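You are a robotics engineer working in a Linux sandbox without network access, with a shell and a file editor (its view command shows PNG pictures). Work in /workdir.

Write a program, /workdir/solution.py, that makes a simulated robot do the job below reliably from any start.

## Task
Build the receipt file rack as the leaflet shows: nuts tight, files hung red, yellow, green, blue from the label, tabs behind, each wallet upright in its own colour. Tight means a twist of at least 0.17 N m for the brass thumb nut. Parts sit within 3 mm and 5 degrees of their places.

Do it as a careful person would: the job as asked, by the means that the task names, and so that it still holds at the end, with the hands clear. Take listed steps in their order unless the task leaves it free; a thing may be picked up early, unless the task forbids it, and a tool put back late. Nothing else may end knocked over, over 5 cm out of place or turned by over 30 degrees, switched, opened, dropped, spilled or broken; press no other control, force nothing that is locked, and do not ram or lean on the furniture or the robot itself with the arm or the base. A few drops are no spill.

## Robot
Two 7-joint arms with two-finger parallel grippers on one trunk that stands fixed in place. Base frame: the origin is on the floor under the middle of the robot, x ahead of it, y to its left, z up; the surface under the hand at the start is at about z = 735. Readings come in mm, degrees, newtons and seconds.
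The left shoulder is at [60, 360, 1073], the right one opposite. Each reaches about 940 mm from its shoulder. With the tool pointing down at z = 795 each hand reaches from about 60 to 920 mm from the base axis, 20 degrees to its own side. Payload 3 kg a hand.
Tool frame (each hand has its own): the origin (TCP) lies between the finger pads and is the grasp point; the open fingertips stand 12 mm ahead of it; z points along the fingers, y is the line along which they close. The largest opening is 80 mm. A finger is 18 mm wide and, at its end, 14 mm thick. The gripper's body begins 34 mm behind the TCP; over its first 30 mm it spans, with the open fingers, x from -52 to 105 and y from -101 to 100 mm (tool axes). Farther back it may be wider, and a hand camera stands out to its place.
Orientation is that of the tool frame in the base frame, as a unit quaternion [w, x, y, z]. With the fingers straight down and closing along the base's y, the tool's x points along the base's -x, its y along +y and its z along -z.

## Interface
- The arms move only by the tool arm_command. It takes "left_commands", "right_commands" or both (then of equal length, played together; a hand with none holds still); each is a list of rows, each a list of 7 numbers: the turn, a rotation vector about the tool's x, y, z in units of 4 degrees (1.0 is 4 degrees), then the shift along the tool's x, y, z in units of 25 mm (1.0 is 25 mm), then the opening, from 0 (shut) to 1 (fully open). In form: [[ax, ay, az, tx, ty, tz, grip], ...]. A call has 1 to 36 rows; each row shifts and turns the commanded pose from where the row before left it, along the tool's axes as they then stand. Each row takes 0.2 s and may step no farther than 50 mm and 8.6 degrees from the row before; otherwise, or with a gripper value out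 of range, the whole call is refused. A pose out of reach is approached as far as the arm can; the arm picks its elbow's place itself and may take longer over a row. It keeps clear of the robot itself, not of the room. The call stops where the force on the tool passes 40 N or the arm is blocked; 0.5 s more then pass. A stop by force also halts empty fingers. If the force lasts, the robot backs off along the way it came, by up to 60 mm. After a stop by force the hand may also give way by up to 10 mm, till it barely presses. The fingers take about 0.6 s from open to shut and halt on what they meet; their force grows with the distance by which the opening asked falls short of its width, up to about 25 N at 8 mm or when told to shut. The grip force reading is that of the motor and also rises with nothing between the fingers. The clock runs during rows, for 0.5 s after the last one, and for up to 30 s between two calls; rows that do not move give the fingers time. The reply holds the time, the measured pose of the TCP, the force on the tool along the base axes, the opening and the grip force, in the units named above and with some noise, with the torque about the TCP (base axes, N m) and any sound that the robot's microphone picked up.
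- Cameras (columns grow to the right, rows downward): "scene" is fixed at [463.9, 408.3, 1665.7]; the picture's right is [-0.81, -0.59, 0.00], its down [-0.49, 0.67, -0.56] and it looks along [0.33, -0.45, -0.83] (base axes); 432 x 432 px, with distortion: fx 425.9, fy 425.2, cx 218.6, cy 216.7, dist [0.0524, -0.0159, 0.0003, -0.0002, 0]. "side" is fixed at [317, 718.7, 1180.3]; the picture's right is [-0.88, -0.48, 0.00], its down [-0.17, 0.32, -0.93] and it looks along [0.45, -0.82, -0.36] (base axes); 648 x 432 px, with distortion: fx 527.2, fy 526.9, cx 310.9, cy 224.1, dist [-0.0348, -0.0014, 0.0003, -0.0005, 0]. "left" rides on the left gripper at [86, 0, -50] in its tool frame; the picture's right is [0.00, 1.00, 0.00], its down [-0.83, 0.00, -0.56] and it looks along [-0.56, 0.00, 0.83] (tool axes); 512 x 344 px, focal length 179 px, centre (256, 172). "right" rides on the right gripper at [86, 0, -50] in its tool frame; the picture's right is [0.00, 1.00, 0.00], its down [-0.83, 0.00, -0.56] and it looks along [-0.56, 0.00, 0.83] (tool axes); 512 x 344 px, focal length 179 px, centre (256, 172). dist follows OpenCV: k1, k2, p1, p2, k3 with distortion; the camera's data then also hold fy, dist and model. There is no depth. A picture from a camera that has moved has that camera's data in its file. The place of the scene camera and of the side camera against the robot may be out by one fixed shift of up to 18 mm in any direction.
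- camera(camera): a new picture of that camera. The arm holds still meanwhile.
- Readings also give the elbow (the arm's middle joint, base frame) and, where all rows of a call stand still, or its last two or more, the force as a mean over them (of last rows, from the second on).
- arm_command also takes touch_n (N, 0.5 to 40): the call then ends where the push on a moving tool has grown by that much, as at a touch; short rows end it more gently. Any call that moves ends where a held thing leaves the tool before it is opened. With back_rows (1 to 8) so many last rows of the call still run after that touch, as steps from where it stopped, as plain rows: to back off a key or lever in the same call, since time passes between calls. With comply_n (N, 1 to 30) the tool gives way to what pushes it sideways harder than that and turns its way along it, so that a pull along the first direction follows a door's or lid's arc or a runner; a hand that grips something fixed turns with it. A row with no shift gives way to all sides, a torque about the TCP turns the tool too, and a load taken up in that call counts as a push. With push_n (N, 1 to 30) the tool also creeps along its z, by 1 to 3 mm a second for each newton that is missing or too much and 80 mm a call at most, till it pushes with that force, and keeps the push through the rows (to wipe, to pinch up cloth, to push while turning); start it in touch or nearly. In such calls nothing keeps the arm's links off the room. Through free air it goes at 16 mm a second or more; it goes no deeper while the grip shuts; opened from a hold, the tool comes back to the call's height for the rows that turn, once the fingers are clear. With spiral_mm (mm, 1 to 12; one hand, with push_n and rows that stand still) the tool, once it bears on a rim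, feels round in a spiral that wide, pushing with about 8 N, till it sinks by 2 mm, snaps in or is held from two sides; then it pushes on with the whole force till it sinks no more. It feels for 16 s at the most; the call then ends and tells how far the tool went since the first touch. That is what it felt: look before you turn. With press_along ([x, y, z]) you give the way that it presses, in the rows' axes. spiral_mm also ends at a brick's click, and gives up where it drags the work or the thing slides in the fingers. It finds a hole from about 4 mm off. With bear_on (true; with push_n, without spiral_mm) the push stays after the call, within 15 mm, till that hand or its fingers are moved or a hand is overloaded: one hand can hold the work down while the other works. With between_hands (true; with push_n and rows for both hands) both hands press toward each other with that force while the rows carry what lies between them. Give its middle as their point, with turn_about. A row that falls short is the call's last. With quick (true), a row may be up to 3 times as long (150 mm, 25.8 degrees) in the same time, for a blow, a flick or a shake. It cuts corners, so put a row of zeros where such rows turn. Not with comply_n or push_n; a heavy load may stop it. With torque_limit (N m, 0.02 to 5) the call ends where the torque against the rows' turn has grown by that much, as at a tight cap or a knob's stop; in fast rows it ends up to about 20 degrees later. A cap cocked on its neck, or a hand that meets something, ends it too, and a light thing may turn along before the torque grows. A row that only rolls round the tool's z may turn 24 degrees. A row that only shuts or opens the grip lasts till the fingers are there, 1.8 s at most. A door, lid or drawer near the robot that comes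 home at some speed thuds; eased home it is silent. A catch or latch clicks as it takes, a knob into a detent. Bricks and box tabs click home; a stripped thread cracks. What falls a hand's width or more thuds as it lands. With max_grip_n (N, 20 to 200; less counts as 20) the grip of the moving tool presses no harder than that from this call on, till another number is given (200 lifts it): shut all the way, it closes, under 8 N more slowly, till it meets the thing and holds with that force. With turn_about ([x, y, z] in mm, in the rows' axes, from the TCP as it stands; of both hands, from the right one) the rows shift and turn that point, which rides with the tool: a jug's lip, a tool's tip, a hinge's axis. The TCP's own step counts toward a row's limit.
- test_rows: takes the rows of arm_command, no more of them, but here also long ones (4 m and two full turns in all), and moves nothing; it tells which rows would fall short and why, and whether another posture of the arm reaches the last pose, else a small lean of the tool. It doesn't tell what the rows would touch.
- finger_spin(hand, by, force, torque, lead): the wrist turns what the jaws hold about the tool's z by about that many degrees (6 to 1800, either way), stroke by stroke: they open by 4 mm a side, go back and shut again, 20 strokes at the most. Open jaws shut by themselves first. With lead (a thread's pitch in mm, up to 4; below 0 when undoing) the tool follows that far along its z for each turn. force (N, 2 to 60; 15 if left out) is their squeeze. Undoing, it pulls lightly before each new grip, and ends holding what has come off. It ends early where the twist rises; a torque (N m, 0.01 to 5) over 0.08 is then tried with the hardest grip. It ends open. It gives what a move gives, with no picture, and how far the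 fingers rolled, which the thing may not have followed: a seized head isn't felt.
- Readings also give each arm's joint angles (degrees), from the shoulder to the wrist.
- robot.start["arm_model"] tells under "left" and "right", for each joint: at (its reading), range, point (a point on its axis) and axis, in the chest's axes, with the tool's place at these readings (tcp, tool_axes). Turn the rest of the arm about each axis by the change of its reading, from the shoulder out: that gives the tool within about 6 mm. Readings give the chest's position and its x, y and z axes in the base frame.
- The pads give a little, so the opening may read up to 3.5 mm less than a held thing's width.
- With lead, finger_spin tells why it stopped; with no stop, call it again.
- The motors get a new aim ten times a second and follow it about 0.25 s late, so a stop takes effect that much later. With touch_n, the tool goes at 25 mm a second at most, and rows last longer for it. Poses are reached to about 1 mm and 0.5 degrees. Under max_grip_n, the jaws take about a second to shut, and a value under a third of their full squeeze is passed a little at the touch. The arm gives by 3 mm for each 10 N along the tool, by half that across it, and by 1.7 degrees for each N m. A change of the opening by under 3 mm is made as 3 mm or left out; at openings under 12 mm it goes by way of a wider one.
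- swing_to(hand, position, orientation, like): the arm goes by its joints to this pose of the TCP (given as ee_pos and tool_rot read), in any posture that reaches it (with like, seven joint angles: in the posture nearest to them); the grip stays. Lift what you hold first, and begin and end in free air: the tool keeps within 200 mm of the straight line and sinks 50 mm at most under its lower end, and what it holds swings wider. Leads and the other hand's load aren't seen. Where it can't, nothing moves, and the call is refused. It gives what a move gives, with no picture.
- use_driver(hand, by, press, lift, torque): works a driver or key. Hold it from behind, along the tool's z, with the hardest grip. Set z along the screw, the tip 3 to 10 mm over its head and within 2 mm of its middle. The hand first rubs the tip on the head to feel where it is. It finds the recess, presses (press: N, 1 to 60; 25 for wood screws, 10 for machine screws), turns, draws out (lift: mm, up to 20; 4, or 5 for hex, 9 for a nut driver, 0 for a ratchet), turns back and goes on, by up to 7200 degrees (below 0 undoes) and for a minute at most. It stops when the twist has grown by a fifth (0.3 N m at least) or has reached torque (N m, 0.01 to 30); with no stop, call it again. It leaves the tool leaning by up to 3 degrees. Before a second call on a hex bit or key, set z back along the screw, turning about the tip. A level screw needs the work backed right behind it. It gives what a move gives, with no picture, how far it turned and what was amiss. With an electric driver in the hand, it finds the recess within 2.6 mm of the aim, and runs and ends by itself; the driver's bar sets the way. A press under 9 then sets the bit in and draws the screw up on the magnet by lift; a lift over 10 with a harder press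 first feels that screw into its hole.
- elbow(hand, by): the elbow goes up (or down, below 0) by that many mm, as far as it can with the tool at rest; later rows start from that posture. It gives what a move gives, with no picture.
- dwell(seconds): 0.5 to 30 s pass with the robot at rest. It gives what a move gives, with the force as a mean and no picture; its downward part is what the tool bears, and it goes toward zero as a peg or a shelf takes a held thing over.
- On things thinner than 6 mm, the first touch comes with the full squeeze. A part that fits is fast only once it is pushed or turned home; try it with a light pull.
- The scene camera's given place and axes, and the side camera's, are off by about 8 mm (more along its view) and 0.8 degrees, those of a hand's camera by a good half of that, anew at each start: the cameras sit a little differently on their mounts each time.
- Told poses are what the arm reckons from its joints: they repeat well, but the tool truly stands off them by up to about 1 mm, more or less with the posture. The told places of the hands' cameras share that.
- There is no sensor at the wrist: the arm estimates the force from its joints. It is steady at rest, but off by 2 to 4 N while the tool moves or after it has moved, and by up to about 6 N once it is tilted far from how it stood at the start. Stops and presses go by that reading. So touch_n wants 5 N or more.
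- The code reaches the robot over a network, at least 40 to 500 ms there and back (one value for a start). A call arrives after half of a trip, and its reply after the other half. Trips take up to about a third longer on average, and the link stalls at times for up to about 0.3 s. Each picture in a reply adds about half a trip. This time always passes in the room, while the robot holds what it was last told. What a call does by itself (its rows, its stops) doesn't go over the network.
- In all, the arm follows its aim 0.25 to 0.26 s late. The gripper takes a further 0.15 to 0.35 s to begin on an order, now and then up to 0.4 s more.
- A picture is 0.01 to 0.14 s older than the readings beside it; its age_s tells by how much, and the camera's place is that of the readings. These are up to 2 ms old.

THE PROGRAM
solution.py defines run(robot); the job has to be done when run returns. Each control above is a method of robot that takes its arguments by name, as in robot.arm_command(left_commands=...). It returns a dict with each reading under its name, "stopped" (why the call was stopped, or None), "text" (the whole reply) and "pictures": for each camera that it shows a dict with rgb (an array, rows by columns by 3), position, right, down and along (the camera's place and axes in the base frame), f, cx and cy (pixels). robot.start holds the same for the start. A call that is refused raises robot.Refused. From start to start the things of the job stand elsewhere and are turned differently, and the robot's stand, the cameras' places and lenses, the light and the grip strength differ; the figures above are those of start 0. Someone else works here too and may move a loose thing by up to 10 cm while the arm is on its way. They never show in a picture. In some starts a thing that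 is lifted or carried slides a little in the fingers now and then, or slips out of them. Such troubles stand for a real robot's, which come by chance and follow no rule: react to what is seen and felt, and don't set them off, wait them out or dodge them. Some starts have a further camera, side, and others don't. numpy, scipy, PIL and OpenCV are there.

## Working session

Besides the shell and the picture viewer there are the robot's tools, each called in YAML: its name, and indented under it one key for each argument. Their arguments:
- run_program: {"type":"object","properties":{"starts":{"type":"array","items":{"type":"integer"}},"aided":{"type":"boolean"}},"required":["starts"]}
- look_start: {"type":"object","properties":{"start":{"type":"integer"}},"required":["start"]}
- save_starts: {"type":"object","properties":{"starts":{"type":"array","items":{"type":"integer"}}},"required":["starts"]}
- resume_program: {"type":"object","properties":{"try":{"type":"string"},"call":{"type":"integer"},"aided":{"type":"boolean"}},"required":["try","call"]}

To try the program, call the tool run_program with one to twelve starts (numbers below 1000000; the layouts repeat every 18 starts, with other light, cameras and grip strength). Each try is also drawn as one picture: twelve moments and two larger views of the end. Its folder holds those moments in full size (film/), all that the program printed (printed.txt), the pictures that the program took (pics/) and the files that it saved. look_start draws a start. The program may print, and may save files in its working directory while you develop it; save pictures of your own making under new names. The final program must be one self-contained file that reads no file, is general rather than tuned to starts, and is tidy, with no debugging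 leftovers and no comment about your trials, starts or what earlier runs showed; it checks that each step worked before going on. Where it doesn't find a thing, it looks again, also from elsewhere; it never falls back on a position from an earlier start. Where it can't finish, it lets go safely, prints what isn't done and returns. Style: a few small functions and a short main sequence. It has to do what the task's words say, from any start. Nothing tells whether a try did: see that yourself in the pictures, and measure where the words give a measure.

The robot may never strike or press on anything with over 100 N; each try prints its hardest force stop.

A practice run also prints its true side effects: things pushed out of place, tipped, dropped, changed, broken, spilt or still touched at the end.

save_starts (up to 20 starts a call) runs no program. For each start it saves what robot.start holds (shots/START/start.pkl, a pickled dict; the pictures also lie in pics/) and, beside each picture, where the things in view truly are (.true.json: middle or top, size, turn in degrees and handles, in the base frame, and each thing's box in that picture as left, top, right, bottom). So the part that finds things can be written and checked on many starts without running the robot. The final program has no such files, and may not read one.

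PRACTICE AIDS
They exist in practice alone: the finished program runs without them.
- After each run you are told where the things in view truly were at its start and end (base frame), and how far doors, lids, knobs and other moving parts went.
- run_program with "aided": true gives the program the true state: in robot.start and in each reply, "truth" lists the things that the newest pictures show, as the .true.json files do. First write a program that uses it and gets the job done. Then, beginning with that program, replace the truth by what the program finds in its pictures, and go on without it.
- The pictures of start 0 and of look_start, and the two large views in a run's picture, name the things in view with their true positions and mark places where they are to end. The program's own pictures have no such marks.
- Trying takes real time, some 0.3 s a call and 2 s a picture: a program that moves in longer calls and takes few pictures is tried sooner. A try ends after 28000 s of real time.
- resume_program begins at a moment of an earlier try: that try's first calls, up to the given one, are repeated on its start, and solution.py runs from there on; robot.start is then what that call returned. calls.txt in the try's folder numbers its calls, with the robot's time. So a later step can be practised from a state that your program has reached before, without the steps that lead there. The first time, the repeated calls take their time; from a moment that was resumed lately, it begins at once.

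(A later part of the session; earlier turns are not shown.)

View /workdir/v/a.png

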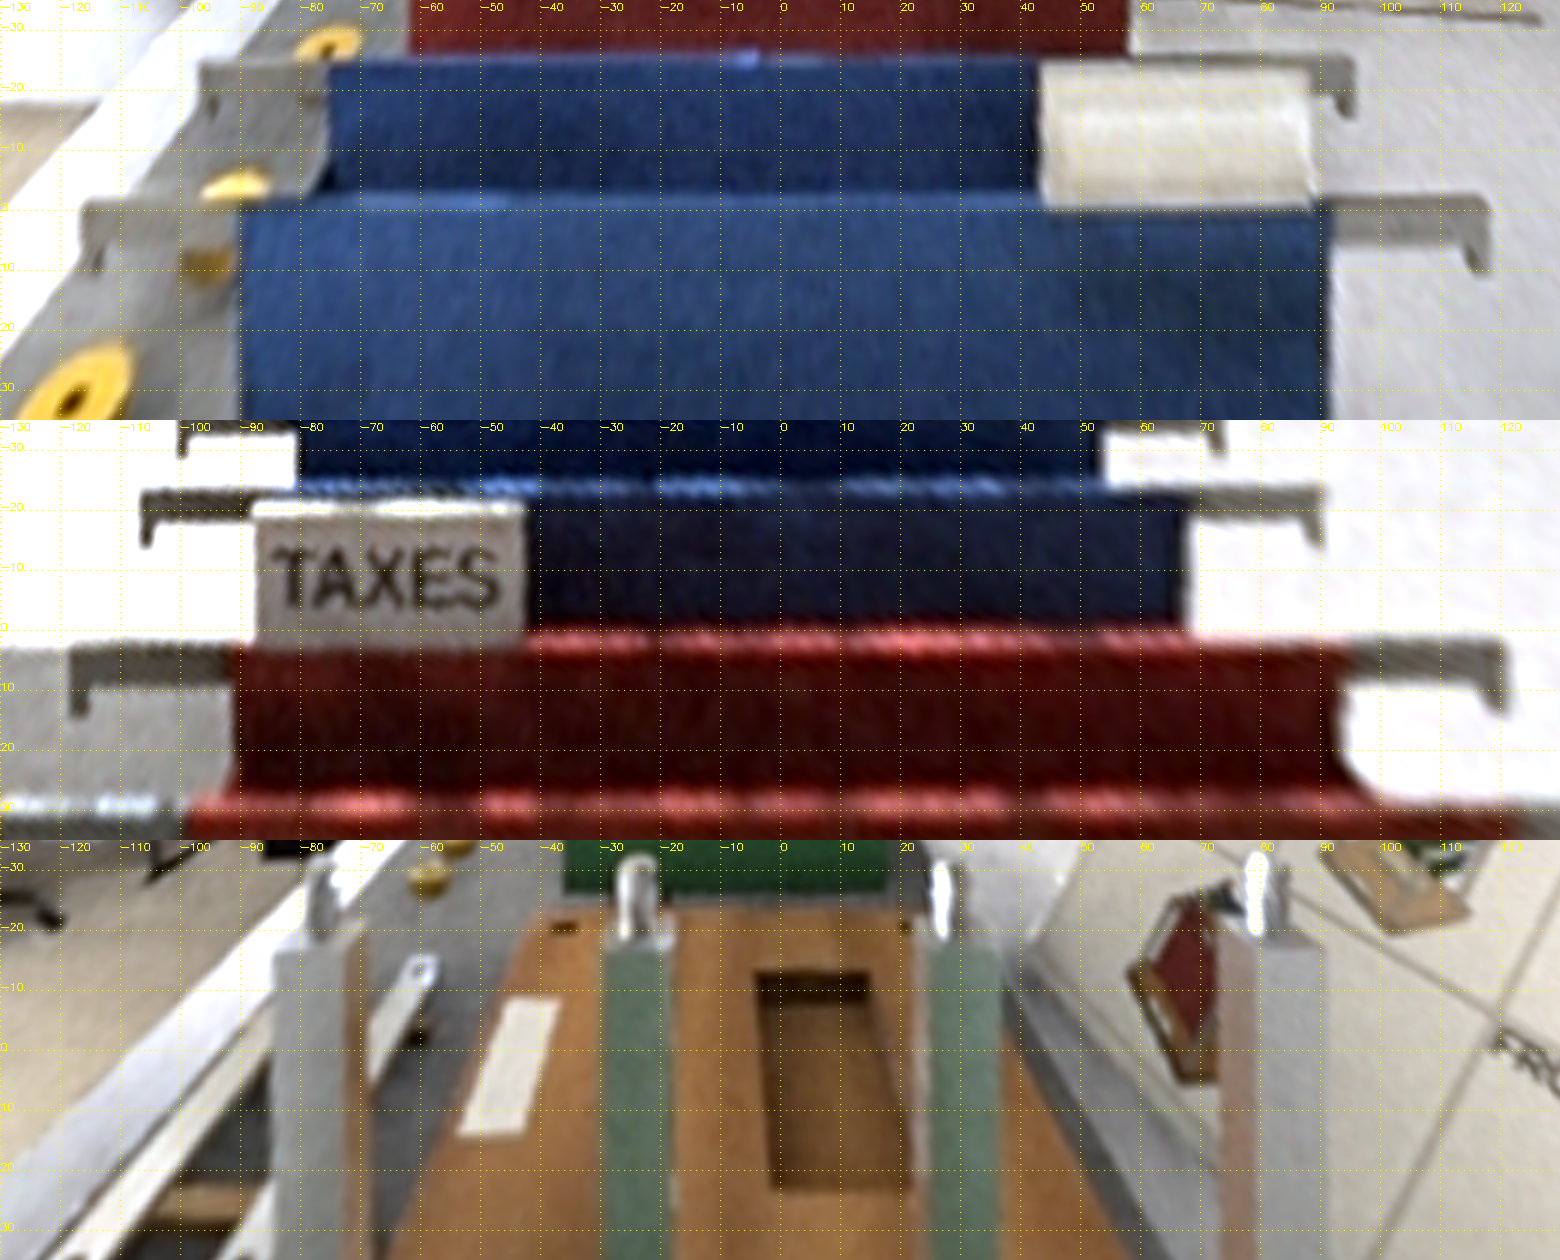

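```bash
cd /workdir; ls; ls src dev runs; cat src/00_head.py src/10_arm.py
```

```text
dev
pics
runs
shots
solution.py
src
start0
tools_truth.py
v
dev:
base0.py
dv.py
env.py
geo.py
show.py
t.py
t_cal.py
t_geo.py
vis0.py

runs:
002_start0
003_start0
004_start0
005_start0
006_start0
007_start0
007_start8

src:
00_head.py
10_arm.py
20_vision.py
"""Builds the receipt file rack: weight, posts, rails, nuts, files, wallets.

Lengths are in mm and angles in degrees. Every part is found by fitting its edges to pictures of
the hand cameras, which are calibrated on the rack's base at the start.
"""
import cv2
import numpy as np
from scipy.spatial.transform import Rotation

X, Y, Z = np.eye(3)


class Trouble(Exception):
    """A step did not work."""


class Dropped(Trouble):
    """The held part has left the fingers."""


# ---------------------------------------------------------------- poses

def vec(*values):
    return np.array(values, float)


def unit(v):
    return v / np.maximum(np.linalg.norm(v, axis=-1, keepdims=True), 1e-9)


def pose(x=0., y=0., z=0., yaw=0., pitch=0., roll=0.):
    """A 4 x 4 pose. A positive pitch swings what hangs below it forward, a roll to the left."""
    T = np.eye(4)
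    T[:3, :3] = Rotation.from_euler("ZYX", [yaw, -pitch, roll], degrees=True).as_matrix()
    T[:3, 3] = x, y, z
    return T


DOWN = np.diag([-1., 1., -1., 1.])      # fingers down, hand camera toward the robot
inv = np.linalg.inv


def at(T):
    return T[:3, 3].copy()


def moved(T, shift):
    return pose(*shift) @ T


def apply(T, points):
    return np.asarray(points, float) @ T[:3, :3].T + T[:3, 3]


def turn_of(T):
    return Rotation.from_matrix(T[:3, :3]).as_rotvec(degrees=True)


def yaw_of(T):
    return np.degrees(np.arctan2(-T[0, 1], T[1, 1]))


def about(point, turn):
    """The motion that turns things about a point by a rotation vector."""
    T = np.eye(4)
    T[:3, :3] = Rotation.from_rotvec(turn, degrees=True).as_matrix()
    return pose(*point) @ T @ pose(*-np.asarray(point))


def blend(A, B, share):
    return moved(about(at(A), turn_of(B @ inv(A)) * share) @ A, (at(B) - at(A)) * share)


# ---------------------------------------------------------------- arms

STRETCH = 719.          # shoulder to wrist, with the elbow straight


class Arm:
    """One arm with its gripper and hand camera."""

    def __init__(self, robot, name):
        self.robot, self.name, self.side = robot, name, 1 if name == "left" else -1
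        self.shoulder = vec(*robot.start["chest position"]) + robot.start["arm_model"][name]["point"][0]
        self.mount, self.white = np.zeros(6), np.ones(3)
        self.read(robot.start)
        self.aim, self.grip, self.holding = self.tool, min(self.width, 80.), False

    def read(self, reply):
        w, x, y, z = reply[self.name + "_tool_rot"]
        self.tool = pose(*reply[self.name + "_ee_pos"])
        self.tool[:3, :3] = Rotation.from_quat([x, y, z, w]).as_matrix()
        self.width = reply[self.name + "_gripper_width"]
        self.force = vec(*reply[self.name + "_wrist_force"])
        self.torque = vec(*reply[self.name + "_ft_torque"])
        self.text = reply["text"]

    def slack(self, T):
        """By how much the wrist stays within the arm's stretch at this tool pose."""
        wrist = at(T) - 207 * T[:3, 2] - self.shoulder
        along = wrist @ T[:3, 2]
        return STRETCH - np.hypot(along, np.sqrt(wrist @ wrist - along ** 2) - 88)

    def rows(self, targets, step=40., turn=8.):
        rows = []
        for target in targets:
            start = self.aim
            count = np.ceil(max(1, np.linalg.norm(at(target) - at(start)) / step,
                                np.linalg.norm(turn_of(inv(start) @ target)) / turn))
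            for share in np.arange(1, count + 1) / count:
                change = inv(self.aim) @ blend(start, target, share)
                rows.append([*(turn_of(change) / 4).tolist(), *(at(change) / 25).tolist(), self.grip / 80])
                self.aim = self.aim @ change
            self.aim = target
        return rows

    def send(self, rows, **options):
        """Plays rows and tells whether they were stopped."""
        for first in range(0, len(rows), 36):
            reply = self.robot.arm_command(**{self.name + "_commands": rows[first:first + 36]}, **options)
            self.read(reply)
            log("send", self, rows, options, reply)
            short = "short" in reply["text"]
            if reply["stopped"] or short or "push_n" in options:
                self.aim = self.tool
            if self.holding and self.width < self.holding - 1.5:
                self.holding = False
                raise Dropped("the part slipped out of the fingers")
            if short:
                raise Trouble(f"the {self.name} arm cannot reach that far")
            if reply["stopped"]:
                return True
        return False

    def move(self, *targets, step=40., turn=8.):
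        if self.send(self.rows(targets, step, turn)):
            raise Trouble(f"the {self.name} hand met something on its way")

    def shift(self, *by, step=40.):
        self.move(moved(self.aim, by), step=step)

    def feel(self, target, force=5., step=3.):
        """Moves slowly and tells whether the hand touched something."""
        return self.send(self.rows([target], step), touch_n=force)

    def open(self, width):
        self.grip, self.holding = float(width), False
        self.send(self.rows([self.aim]))

    def shut(self, thickness):
        """Takes hold of a part of about that thickness."""
        self.open(0)
        if not max(thickness - 4, .3) < self.width < thickness + 2.5:
            raise Trouble(f"the grip closed to {self.width} mm on a part of {thickness} mm")
        self.holding = self.width

    def look(self):
        self.send(self.rows([self.aim]))
        picture = self.robot.camera(camera=self.name)["pictures"][self.name]
        return keep(View(picture, self.mount, self.white, self.tool, self.width), self)
```

```bash
cd /workdir; cat src/20_vision.py; cat dev/env.py dev/dv.py dev/t_cal.py
```

```text
# ---------------------------------------------------------------- pictures

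# A tone is the way in which the colour changes when an edge is crossed into a part.
BRIGHT = vec(1, 1, 1) / 3
DARK = -BRIGHT
WARM = vec(.7, 0, -.7)
PAPER = vec(0, .5, .5)
ANY = vec(0, 0, 0)

# Hue, its spread, and the range of saturation of each material.
COLOURS = {"wood": (29, 9, .35, .85), "granite": (40, 14, .15, .42), "brass": (43, 8, .5, 1.),
           "red": (2, 14, .4, 1.), "yellow": (45, 9, .5, 1.), "green": (131, 30, .25, 1.),
           "blue": (218, 22, .35, 1.)}


class View:
    """A picture of a hand camera, with the camera's corrected place."""

    def __init__(self, picture, mount, white, tool, opening):
        self.rgb = (picture["rgb"] / white).astype(np.float32)
        self.focal, self.centre = picture["f"], vec(picture["cx"], picture["cy"]) - .5
        self.told = np.eye(4)
        self.told[:3] = np.column_stack([picture[k] for k in ("right", "down", "along", "position")])
        self.tool, self.opening = tool, opening
        self.remount(mount)

    def remount(self, mount):
        self.camera = self.told @ pose(*mount)
        self.eye = at(self.camera)

    def project(self, points):
        local = (points - self.eye) @ self.camera[:3, :3]
        return self.centre + self.focal * local[..., :2] / np.maximum(local[..., 2:], 1.)

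    def sample(self, pixels):
        pixels = np.clip(pixels, -9, 999).astype(np.float32)
        return cv2.remap(self.rgb, pixels[..., 0], pixels[..., 1], cv2.INTER_CUBIC,
                         borderMode=cv2.BORDER_REPLICATE)

    def shows(self, points):
        """Which points lie within the picture and are not behind a finger."""
        pixels = self.project(points)
        seen = np.all((pixels > 2) & (pixels < vec(*self.rgb.shape[1::-1]) - 3), axis=-1)
        eye, ends = apply(inv(self.tool), self.eye), apply(inv(self.tool), points)
        for x in (-9, 0, 9):
            share = (eye[0] - x) / np.maximum(eye[0] - ends[..., 0], 1e-6)
            cut = eye + share[..., None] * (ends - eye)
            side = np.abs(cut[..., 1]) - self.opening / 2 - np.clip(-.5 * (cut[..., 2] + 8), 0, 12)
            seen &= ~((share < 1) & (cut[..., 2] < 13.5) & (side > -1.5) & (side < 17))
        return seen

    def likeness(self, colour):
        """For each pixel, from 0 to 1, how much it looks like a material; a half behind the fingers."""
        h, s, v = cv2.split(cv2.cvtColor(cv2.GaussianBlur(self.rgb, (0, 0), .7), cv2.COLOR_RGB2HSV))
        if colour == "metal":
            ground = cv2.morphologyEx(cv2.GaussianBlur(v, (0, 0), 1), cv2.MORPH_OPEN, np.ones((31, 31)))
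            like = np.clip((v / (ground + 1) - 1.1) / .2, 0, 1) * np.clip((.22 - s) / .08, 0, 1)
        else:
            hue, spread, low, high = COLOURS[colour]
            like = (np.clip(3 - 2.5 * np.abs((h - hue + 180) % 360 - 180) / spread, 0, 1)
                    * np.clip((s - low) / .1 + .5, 0, 1) * np.clip((high - s) / .1 + 1, 0, 1)
                    * np.clip(v / 6 - 1, 0, 1))
        pixels = np.dstack(np.meshgrid(np.arange(h.shape[1]), np.arange(h.shape[0])))
        rays = np.dstack([(pixels - self.centre) / self.focal, np.ones_like(h)])
        return np.where(self.shows(apply(self.camera, 500 * rays)), like, .5)

    def grey(self, points):
        """The camera's colour cast, from points that mostly lie on grey surfaces."""
        colours = self.sample(self.project(points)[None])[0][self.shows(points)] + 1
        colours /= colours.mean(1, keepdims=True)
        cast = np.median(colours, 0)
        for radius in (.2, .12, .07):
            cast = colours[np.linalg.norm(colours - cast, axis=1) < radius].mean(0)
        return cast


def line(a, b, inward, tone, count=6, trim=.12):
    """Edge samples from a to b. Each row holds a point, its tangent, the way inward and the tone."""
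    a, b = vec(*a), vec(*b)
    points = a + np.linspace(trim, 1 - trim, count)[:, None] * (b - a)
    return np.hstack([points, np.tile(np.r_[unit(b - a), inward, tone], (count, 1))])


def rectangle(centre, half_x, half_y, tone, count=6, trim=.12):
    corners = [vec(*centre) + (i * half_x, j * half_y, 0) for i, j in ((1, 1), (-1, 1), (-1, -1), (1, -1))]
    return np.vstack([line(a, b, np.cross(Z, unit(b - a)), tone, count, trim)
                      for a, b in zip(corners, corners[1:] + corners[:1])])


def circle(centre, radius, tone, count=12):
    angles = (np.arange(count) + .5) * 2 * np.pi / count
    out = np.column_stack([np.cos(angles), np.sin(angles), 0 * angles])
    return np.hstack([centre + radius * out, np.cross(Z, out), -out, np.tile(tone, (count, 1))])


def placed(edges, T):
    turn = T[:3, :3].T
    return np.hstack([apply(T, edges[:, :3]), edges[:, 3:6] @ turn, edges[:, 6:9] @ turn, edges[:, 9:]])


def find_edges(view, edges, span, faint=4.):
    """Searches across each edge sample: the normals, the places along them, and which were found."""
    points, tones = edges[:, :3], edges[:, 9:]
    pixels = view.project(points)
    along = unit(view.project(points + edges[:, 3:6]) - pixels)
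    normal = along[:, ::-1] * (1, -1)
    normal *= np.sign(np.sum(normal * (view.project(points + edges[:, 6:9]) - pixels), 1))[:, None]
    steps = np.arange(-span - 1.5, span + 1.6, .5)
    colours = sum(view.sample((pixels + k * along)[:, None] + steps[:, None] * normal[:, None])
                  for k in (-1, 0, 1)) / 3
    change = colours[:, 4:] - colours[:, :-4]
    rise = np.where(tones.any(1)[:, None], np.einsum("nkc,nc->nk", change, tones),
                    np.linalg.norm(change, axis=2) / 2)
    best, rows = np.argmax(rise[:, 1:-1], 1) + 1, np.arange(len(edges))
    before, peak, after = (rise[rows, best + k] for k in (-1, 0, 1))
    found = (peak > faint) & (peak >= before) & (peak >= after) & view.shows(points)
    offset = steps[2 + best] + .25 * (before - after) / np.minimum(before - 2 * peak + after, -1e-6)
    return normal, np.sum(normal * pixels, 1) + offset, found


def fit(views, model, doubt, spans=(5, 3, 2)):
    """Fits the numbers x of model(x, view) -> edges, which lie within about doubt of zero.

    Returns x and the share of the visible edge samples that the pictures bear out.
    """
    x, doubt = np.zeros(len(doubt)), vec(*doubt)
    for span in spans:
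        marks = [find_edges(view, model(x, view), span) for view in views]

        def misses(x):
            pixels = [view.project(model(x, view)[:, :3]) for view in views]
            return np.concatenate([(np.sum(normal * p, 1) - place)[found]
                                   for p, (normal, place, found) in zip(pixels, marks)])

        miss = misses(x)
        slope = np.column_stack([(misses(x + d) - miss) / .02 for d in .02 * np.eye(len(x))])
        step = np.zeros(len(x))
        for scale in span * vec(1, .5, .3, .2, .2, .2):
            weighted = slope.T / (1 + ((miss + slope @ step) / scale) ** 2) ** 2
            step = -np.linalg.solve(weighted @ slope + np.diag(.25 / doubt ** 2),
                                    weighted @ miss + .25 * x / doubt ** 2)
        x = x + step
    visible = sum(view.shows(model(x, view)[:, :3]).sum() for view in views)
    return x, np.sum(np.abs(misses(x)) < .8) / max(visible, 12)


def prism(footprint, height):
    """The top and the bottom corners of a part whose origin is the middle of its top."""
    return np.array([[(x, y, z) for x, y in footprint] for z in (0, -height)], float)


def box(length, width, height):
    return prism([(i * length / 2, j * width / 2) for i, j in ((1, 1), (-1, 1), (-1, -1), (1, -1))], height)


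def outline(shape, T, view, tone):
    """The edges of a prism that bound it in a view, in the part's own frame."""
    eye, (top, bottom) = apply(inv(T), view.eye), shape
    facing = np.sum(np.cross(np.roll(top, -1, 0) - top, Z) * (eye - top), 1) > 0
    ends = []
    for i in range(len(top)):
        if facing[i - 1] != (eye[2] > top[0, 2]):
            ends.append((top[i - 1], top[i]))
        if facing[i - 1] != (eye[2] < bottom[0, 2]):
            ends.append((bottom[i - 1], bottom[i]))
        if facing[i - 1] != facing[i]:
            ends.append((top[i], bottom[i]))
    return np.vstack([line(a, b, unit(shape.mean((0, 1)) - (a + b) / 2), tone,
                           int(np.clip(np.linalg.norm(b - a) / 3, 2, 12)), .15) for a, b in ends])


def grid(*ranges):
    """All combinations of values from -half to half, for each (half, step)."""
    values = [np.arange(-(half // step), half // step + 1) * step for half, step in ranges]
    return np.stack(np.meshgrid(*values, indexing="ij"), -1).reshape(-1, len(ranges))


def poses(rows):
    """Many poses at once, from rows of x, y, z, yaw and pitch."""
    T = np.tile(np.eye(4), (len(rows), 1, 1))
    T[:, :3, :3] = Rotation.from_euler("ZY", rows[:, 3:] * (1, -1), degrees=True).as_matrix()
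    T[:, :3, 3] = rows[:, :3]
    return T


def skeleton(shape, margin):
    """Points along all edges of a prism, drawn in by a margin and pushed out by it."""
    shares = (np.arange(24 // shape.shape[1]) + .5) / (24 // shape.shape[1])
    points = np.vstack([*np.concatenate([shape + k * (np.roll(shape, 1, 1) - shape) for k in shares]),
                        *(shape[0] + k * (shape[1] - shape[0]) for k in shares[::2])])
    middle, half = shape.mean((0, 1)), np.ptp(shape, axis=(0, 1)) / 2
    way = (points - middle) / half
    way = way * np.abs(way) ** 4 if shape.shape[1] == 4 else way
    return points - way * np.minimum(margin, half * .7), points + way * margin


def search(view, like, shape, guess, ranges):
    """The pose near a guess at which a part best fills a patch of its colour, and how full it is.

    The ranges are (half width, step) for x, y, z, yaw and pitch, in the part's frame.
    """
    def look_up(image, points, T):
        pixels = view.project(points @ T[:, :3, :3].transpose(0, 2, 1) + T[:, None, :3, 3])
        pixels = np.clip(np.rint(pixels), 0, vec(*image.shape[::-1]) - 1).astype(int)
        return image[pixels[..., 1], pixels[..., 0]].mean(1)

    for _ in range(3):
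        T = guess @ poses(grid(*ranges))
        inner, outer = skeleton(shape, max(1.5, min(ranges[0][1], ranges[1][1])))
        if len(T) > 3000:
            T = T[np.argsort(-look_up(like, inner[::7], T))[:max(3000, len(T) // 20)]]
        full = look_up(like, inner, T)
        best = np.argmax(full - look_up(like, outer, T))
        guess = T[best]
        ranges = [(min(half, step), step / 2) for half, step in ranges]
    return guess, full[best]


import glob as _g
for _f in sorted(_g.glob('/workdir/src/*.py'))+['/workdir/dev/dv.py']:
    exec(compile(open(_f).read(),_f,'exec'))
# dev helpers (appended after the src files)
import pickle, os, sys, glob
np.set_printoptions(precision=2,suppress=True,linewidth=200)
def load_view(f,mount=np.zeros(6)):
    d=pickle.load(open(f,'rb'))
    if 'view' in d:
        v=View.__new__(View); v.__dict__.update(d['view']); v.rgb=v.rgb.astype(np.float32); return v
    T=np.eye(4); T[:3,:3]=d['R']; T[:3,3]=d['p']
    return View(d['pic'],mount,np.ones(3),T,80.)
def draw(v,E=None,s=3,box=None,gain=1.3,E2=None):
    im=cv2.resize(np.clip(v.rgb[...,::-1]*gain,0,255).astype(np.uint8),None,fx=s,fy=s,interpolation=cv2.INTER_CUBIC)
    for F,col in ((E,(0,255,255)),(E2,(255,0,255))):
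        if F is None: continue
        u=v.project(F[:,:3]); ok=v.shows(F[:,:3])
        for p,o in zip(u,ok):
            if np.abs(p).max()<2000: cv2.circle(im,tuple(int(round(c*16)) for c in (p+.5)*s-.5),16,col if o else (0,0,255),-1,cv2.LINE_AA,4)
    if box is not None:
        u=v.project(E[:,:3])
        lo=(np.clip(u.min(0)-box,0,None).astype(int)*s).astype(int); hi=((u.max(0)+box).astype(int)*s).astype(int)
        im=im[lo[1]:hi[1],lo[0]:hi[0]]
    return np.ascontiguousarray(im[::-1,::-1])
def sheet(ims,out='/workdir/v/a.png',cols=2,scale=1):
    ims=[cv2.resize(i,None,fx=scale,fy=scale,interpolation=cv2.INTER_AREA if scale<1 else cv2.INTER_CUBIC) for i in ims if i.size]
    h=max(i.shape[0] for i in ims); w=max(i.shape[1] for i in ims)
    W=np.zeros((h*((len(ims)+cols-1)//cols),w*min(cols,len(ims)),3),np.uint8)
    for i,im in enumerate(ims): W[h*(i//cols):h*(i//cols)+im.shape[0],w*(i%cols):w*(i%cols)+im.shape[1]]=im
    cv2.imwrite(out,W)
def six(T):
    a=Rotation.from_matrix(T[:3,:3]).as_euler('ZYX',degrees=True)
    return np.r_[at(T),a[0],-a[1],a[2]]
exec(open('/workdir/dev/env.py').read())
import time
def base(g=np.zeros(8)):
    sh,px,phx,phy,lx,lhx,lhy,hr=g+[6.2,30,25.7,65.7,-84,10.4,40.4,3.6]
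    return np.vstack([rectangle((0,0,0),100,125,WARM,12,.05)[np.r_[0:12,24:48]]]+[rectangle((a*82,b*106,0),sh,sh,(DARK-WARM)/2,3,.25) for a in(1,-1) for b in (1,-1)]+[rectangle((px,0,0),phx,phy,DARK,8),rectangle((lx,0,0),lhx,lhy,PAPER,6)])
B=base()
for run,yb in (('runs/007_start0/',-86),('runs/007_start8/',64)):
  for h in 'rl':
    V=[load_view(f'{run}c{h}{i}.pkl') for i in range(8)]
    for sub in (range(8),(0,1,3,4,5),(0,1,4,5),(1,3,4,6)):
        def model(x,v):
            v.remount(x[:6]); return placed(B,pose(800,yb,766)@pose(*x[6:]))
        t=time.time()
        x,q=fit([V[i] for i in sub],model,[5,5,5,.5,.5,.5,20,20,5,5],(12,8,5,3,2,2))
        print(h,x,round(q,2),round(time.time()-t,2),sub)
```

```bash
cd /workdir; cat dev/t.py; cat solution.py; cat tools_truth.py
```

```text
exec(open('/workdir/dev/env.py').read())
import time
M={('0','r'):[3.34,2.45,8.91,-0.34,-0.03,-0.02],('0','l'):[-2.91,2.46,-2.27,.55,-.04,.03],('8','r'):[-2.17,2.95,-6.42,.46,0,.21],('8','l'):[-2.99,-7.55,-5.9,.49,.15,.01]}
ims=[]
FIX=(0,1)
for s,yb in (('0',-86),('8',64)):
    run=f'runs/007_start{s}/'
    W={}
    for h in 'lr':
        v=load_view(run+f's{h}.pkl'); W[h]=v.grey(vec(650,0,744)+grid((70,4),(500,4),FIX))
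    def V(n,h):
        v=load_view(run+n+'.pkl',np.array(M[s,h])); v.rgb=(v.rgb/W[h]).astype(np.float32); return v
    def go(v,colour,shape,guess,ranges,tone=ANY):
        t=time.time()
        T,q=search(v,v.likeness(colour),shape,guess,ranges)
        E=outline(shape,T,v,tone)
        x,q2=fit([v],lambda x,v:placed(E,T@pose(x[0],x[1],0,x[2])),[3,3,3],(3,2,1.5))
        T2=T@pose(x[0],x[1],0,x[2])
        print(s,colour,six(T)[:4],round(q,2),six(T2)[:4],round(q2,2),round(time.time()-t,2))
        ims.append(draw(v,placed(E,T2),2,15)); return T2
    go(V('sr','r'),'wood',box(200,250,22),pose(780,0,766),[(150,10),(300,10),FIX,(30,6),FIX])
    go(V('sr','r'),'granite',box(130,50,30),pose(650,yb-330,774),[(120,6),(200,6),FIX,(90,9),FIX])
    go(V('cl0','l'),'metal',box(188,14,6),pose(610,yb,758,90),[(20,4),(20,3),FIX,(12,3),FIX])
    go(V('cl0','l'),'brass',prism(circle(0,11,ANY,16)[:,:2],14),pose(630,yb+200,758),[(60,3),(60,3),FIX,FIX,FIX])
    go(V('p2','r'),'red',box(164,11,12),pose(810,yb-297,880),[(60,6),(60,3),FIX,(15,3),FIX])
    go(V('q0','l'),'red',box(184,30,125),pose(795,yb+273,869),[(60,6),(60,3),FIX,(15,3),FIX])
    go(V('p0','r'),'wood',box(22,22,12),pose(720,yb-182,756),[(20,2),(20,2),FIX,FIX,FIX])

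def ortho(v,T,hx,hy,sc=4):
    xs,ys=np.meshgrid(np.arange(-hx,hx,1/sc),np.arange(-hy,hy,1/sc),indexing='ij')
    im=np.clip(v.sample(v.project(apply(T,np.dstack([xs,ys,0*xs]))))[...,::-1]*1.5,0,255).astype(np.uint8).copy()
    for k in range(-(hx//10)*10,hx,10):
        im[(k+hx)*sc,::6]=(0,255,255); cv2.putText(im,str(k),(0,(k+hx)*sc),0,.35,(0,255,255))
    for k in range(-(hy//10)*10,hy,10):
        im[::6,(k+hy)*sc]=(0,255,255); cv2.putText(im,str(k),((k+hy)*sc,10),0,.35,(0,255,255))
    return im
def wall(x,y,z):
    T=np.eye(4); T[:3,:3]=np.column_stack([-Z,X,-Y]); T[:3,3]=x,y,z; return T
s='8';yb=64
sheet([ortho(V('q1','l'),wall(795,yb+339+15,870),35,130,6),ortho(V('q2','l'),wall(795,yb+273+15,870),35,130,6),ortho(V('p3','r'),wall(800,yb-182-6,880),35,130,6)],cols=1)

import numpy as np, cv2, pickle, os
from scipy.spatial.transform import Rotation as Rot
np.set_printoptions(precision=2,suppress=True,linewidth=200)
def down(yaw=0., pitch=0., roll=0.):
    """tool down; yaw about base z; pitch>0 tips the fingers forward (away from the camera side)"""
    return (Rot.from_euler('z',yaw,degrees=True)*Rot.from_euler('y',-pitch,degrees=True)*Rot.from_euler('x',roll,degrees=True)).as_matrix()@np.diag([-1.,1,-1])

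class Arm:
    def __init__(s,robot,hand):
        s.r=robot; s.h=hand; s.read(robot.start); s.grip=min(1,s.width/80); s.ap,s.aR=s.p,s.R
    def read(s,rep):
        s.rep=rep
        s.p=np.array(rep[s.h+'_ee_pos'],float); q=rep[s.h+'_tool_rot']
        s.R=Rot.from_quat([q[1],q[2],q[3],q[0]]).as_matrix()
        s.width=rep[s.h+'_gripper_width']; s.f=np.array(rep[s.h+'_wrist_force']); s.tq=np.array(rep[s.h+'_ft_torque'])
        return rep
    def rows(s,p,R,step=35.,turn=7.,grip=None):
        p0=s.ap; R0=s.aR
        rv=Rot.from_matrix(R0.T@R).as_rotvec(); d=np.array(p,float)-p0
        n=int(max(1,np.ceil(np.linalg.norm(d)/step),np.ceil(np.degrees(np.linalg.norm(rv))/turn)))
        out=[]
        for i in range(n):
            Ri=R0@Rot.from_rotvec(rv*i/n).as_matrix()
            out.append([*map(float,np.degrees(rv)/n/4),*map(float,Ri.T@d/n/25),float(s.grip if grip is None else grip)])
        s.ap,s.aR=np.array(p,float),R
        return out
    def send(s,rows,**k):
        for i in range(0,len(rows),36):
            rep=s.read(s.r.arm_command(**{s.h+'_commands':rows[i:i+36]},**k))
            if rep['stopped']:
                s.ap,s.aR=s.p,s.R; break
        return rep
    def go(s,p,R=None,step=35.,quiet=False,**k):
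        R=s.aR if R is None else R
        rep=s.send(s.rows(p,R,step=step),**k)
        if not quiet or rep['stopped']: print(s.h[0],'go',np.round(p,1),'err',np.round(s.p-p,1),'rot',np.round(Rot.from_matrix(s.R@R.T).as_rotvec(degrees=True),2),'f',s.f,'w',s.width,rep['stopped'] or '')
        return rep
    def look(s,name,cam=None):
        cam=cam or s.h
        rep=s.r.camera(camera=cam)
        pic=rep['pictures'][cam]
        pickle.dump(dict(pic=pic,p=s.p,R=s.R,rep={k:v for k,v in rep.items() if k!='pictures'}),open(name+'.pkl','wb'))
        return pic
def run(robot):
    L=Arm(robot,'left'); A=Arm(robot,'right')
    yb=[t for t in robot.start['truth'] if t['name']=='file rail'][0]['centre'][1]; xb=795
    L.go([540,300,1040],down(),quiet=True); A.go([540,-300,1040],down(),quiet=True)
    L.look('sl'); A.look('sr')
    for a,s in ((A,-1),(L,1)):
        for i,(dx,dy,z,yaw,pitch) in enumerate([(-120,50,970,0,0),(-80,90,970,-90,0),(-90,70,970,-45,-20),(-130,30,980,45,0),(-60,20,970,0,35),(-90,20,860,0,10),(-130,0,830,0,0),(-90,0,970,0,10)]):
            a.go([xb+dx,yb+s*dy,z],down(s*yaw,pitch),quiet=True); a.look(f'c{a.h[0]}{i}')
        a.go([540,s*330,1040],down(),quiet=True)
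    A.go([700,yb-182,950],down(0,20)); A.look('p0')
    A.go([760,yb-182,940],down(0,30)); A.look('p1')
    A.go([760,yb-320,960],down(0,0)); A.look('p2')
    A.go([760,yb-250,960],down(90,20)); A.look('p3')
    A.go([540,-330,1040],down(),quiet=True)
    L.go([740,yb+300,970],down()); L.look('q0')
    L.go([790,yb+380,970],down(-90,10)); L.look('q1')
    L.go([790,yb+200,980],down(60,10)); L.look('q2')
import json,glob,pickle,numpy as np
def truth(s):
    T={}
    for f in glob.glob(f'shots/{s}/pics/*.true.json'):
        for t in json.load(open(f))['things']:
            T[(t['name'],tuple(t['centre']))]=t
    return [T[k] for k in sorted(T)]
if __name__=='__main__':
  for s in range(18):
    d=pickle.load(open(f'shots/{s}/start.pkl','rb'))
    print('---',s,[k for k in ('scene','side') if k in d['pictures']], d['left_ee_pos'],d['right_ee_pos'],d['chest position'], d['pictures']['scene']['position'])
    out={}
    for t in truth(s):
        out.setdefault(t['name'],[]).append((tuple(int(c) for c in t['centre']),t['yaw'])+((t['size'],) if s<3 or 'gran' in t['name'] else ()))
    for k,v in out.items(): print('  ',k,*v)
```

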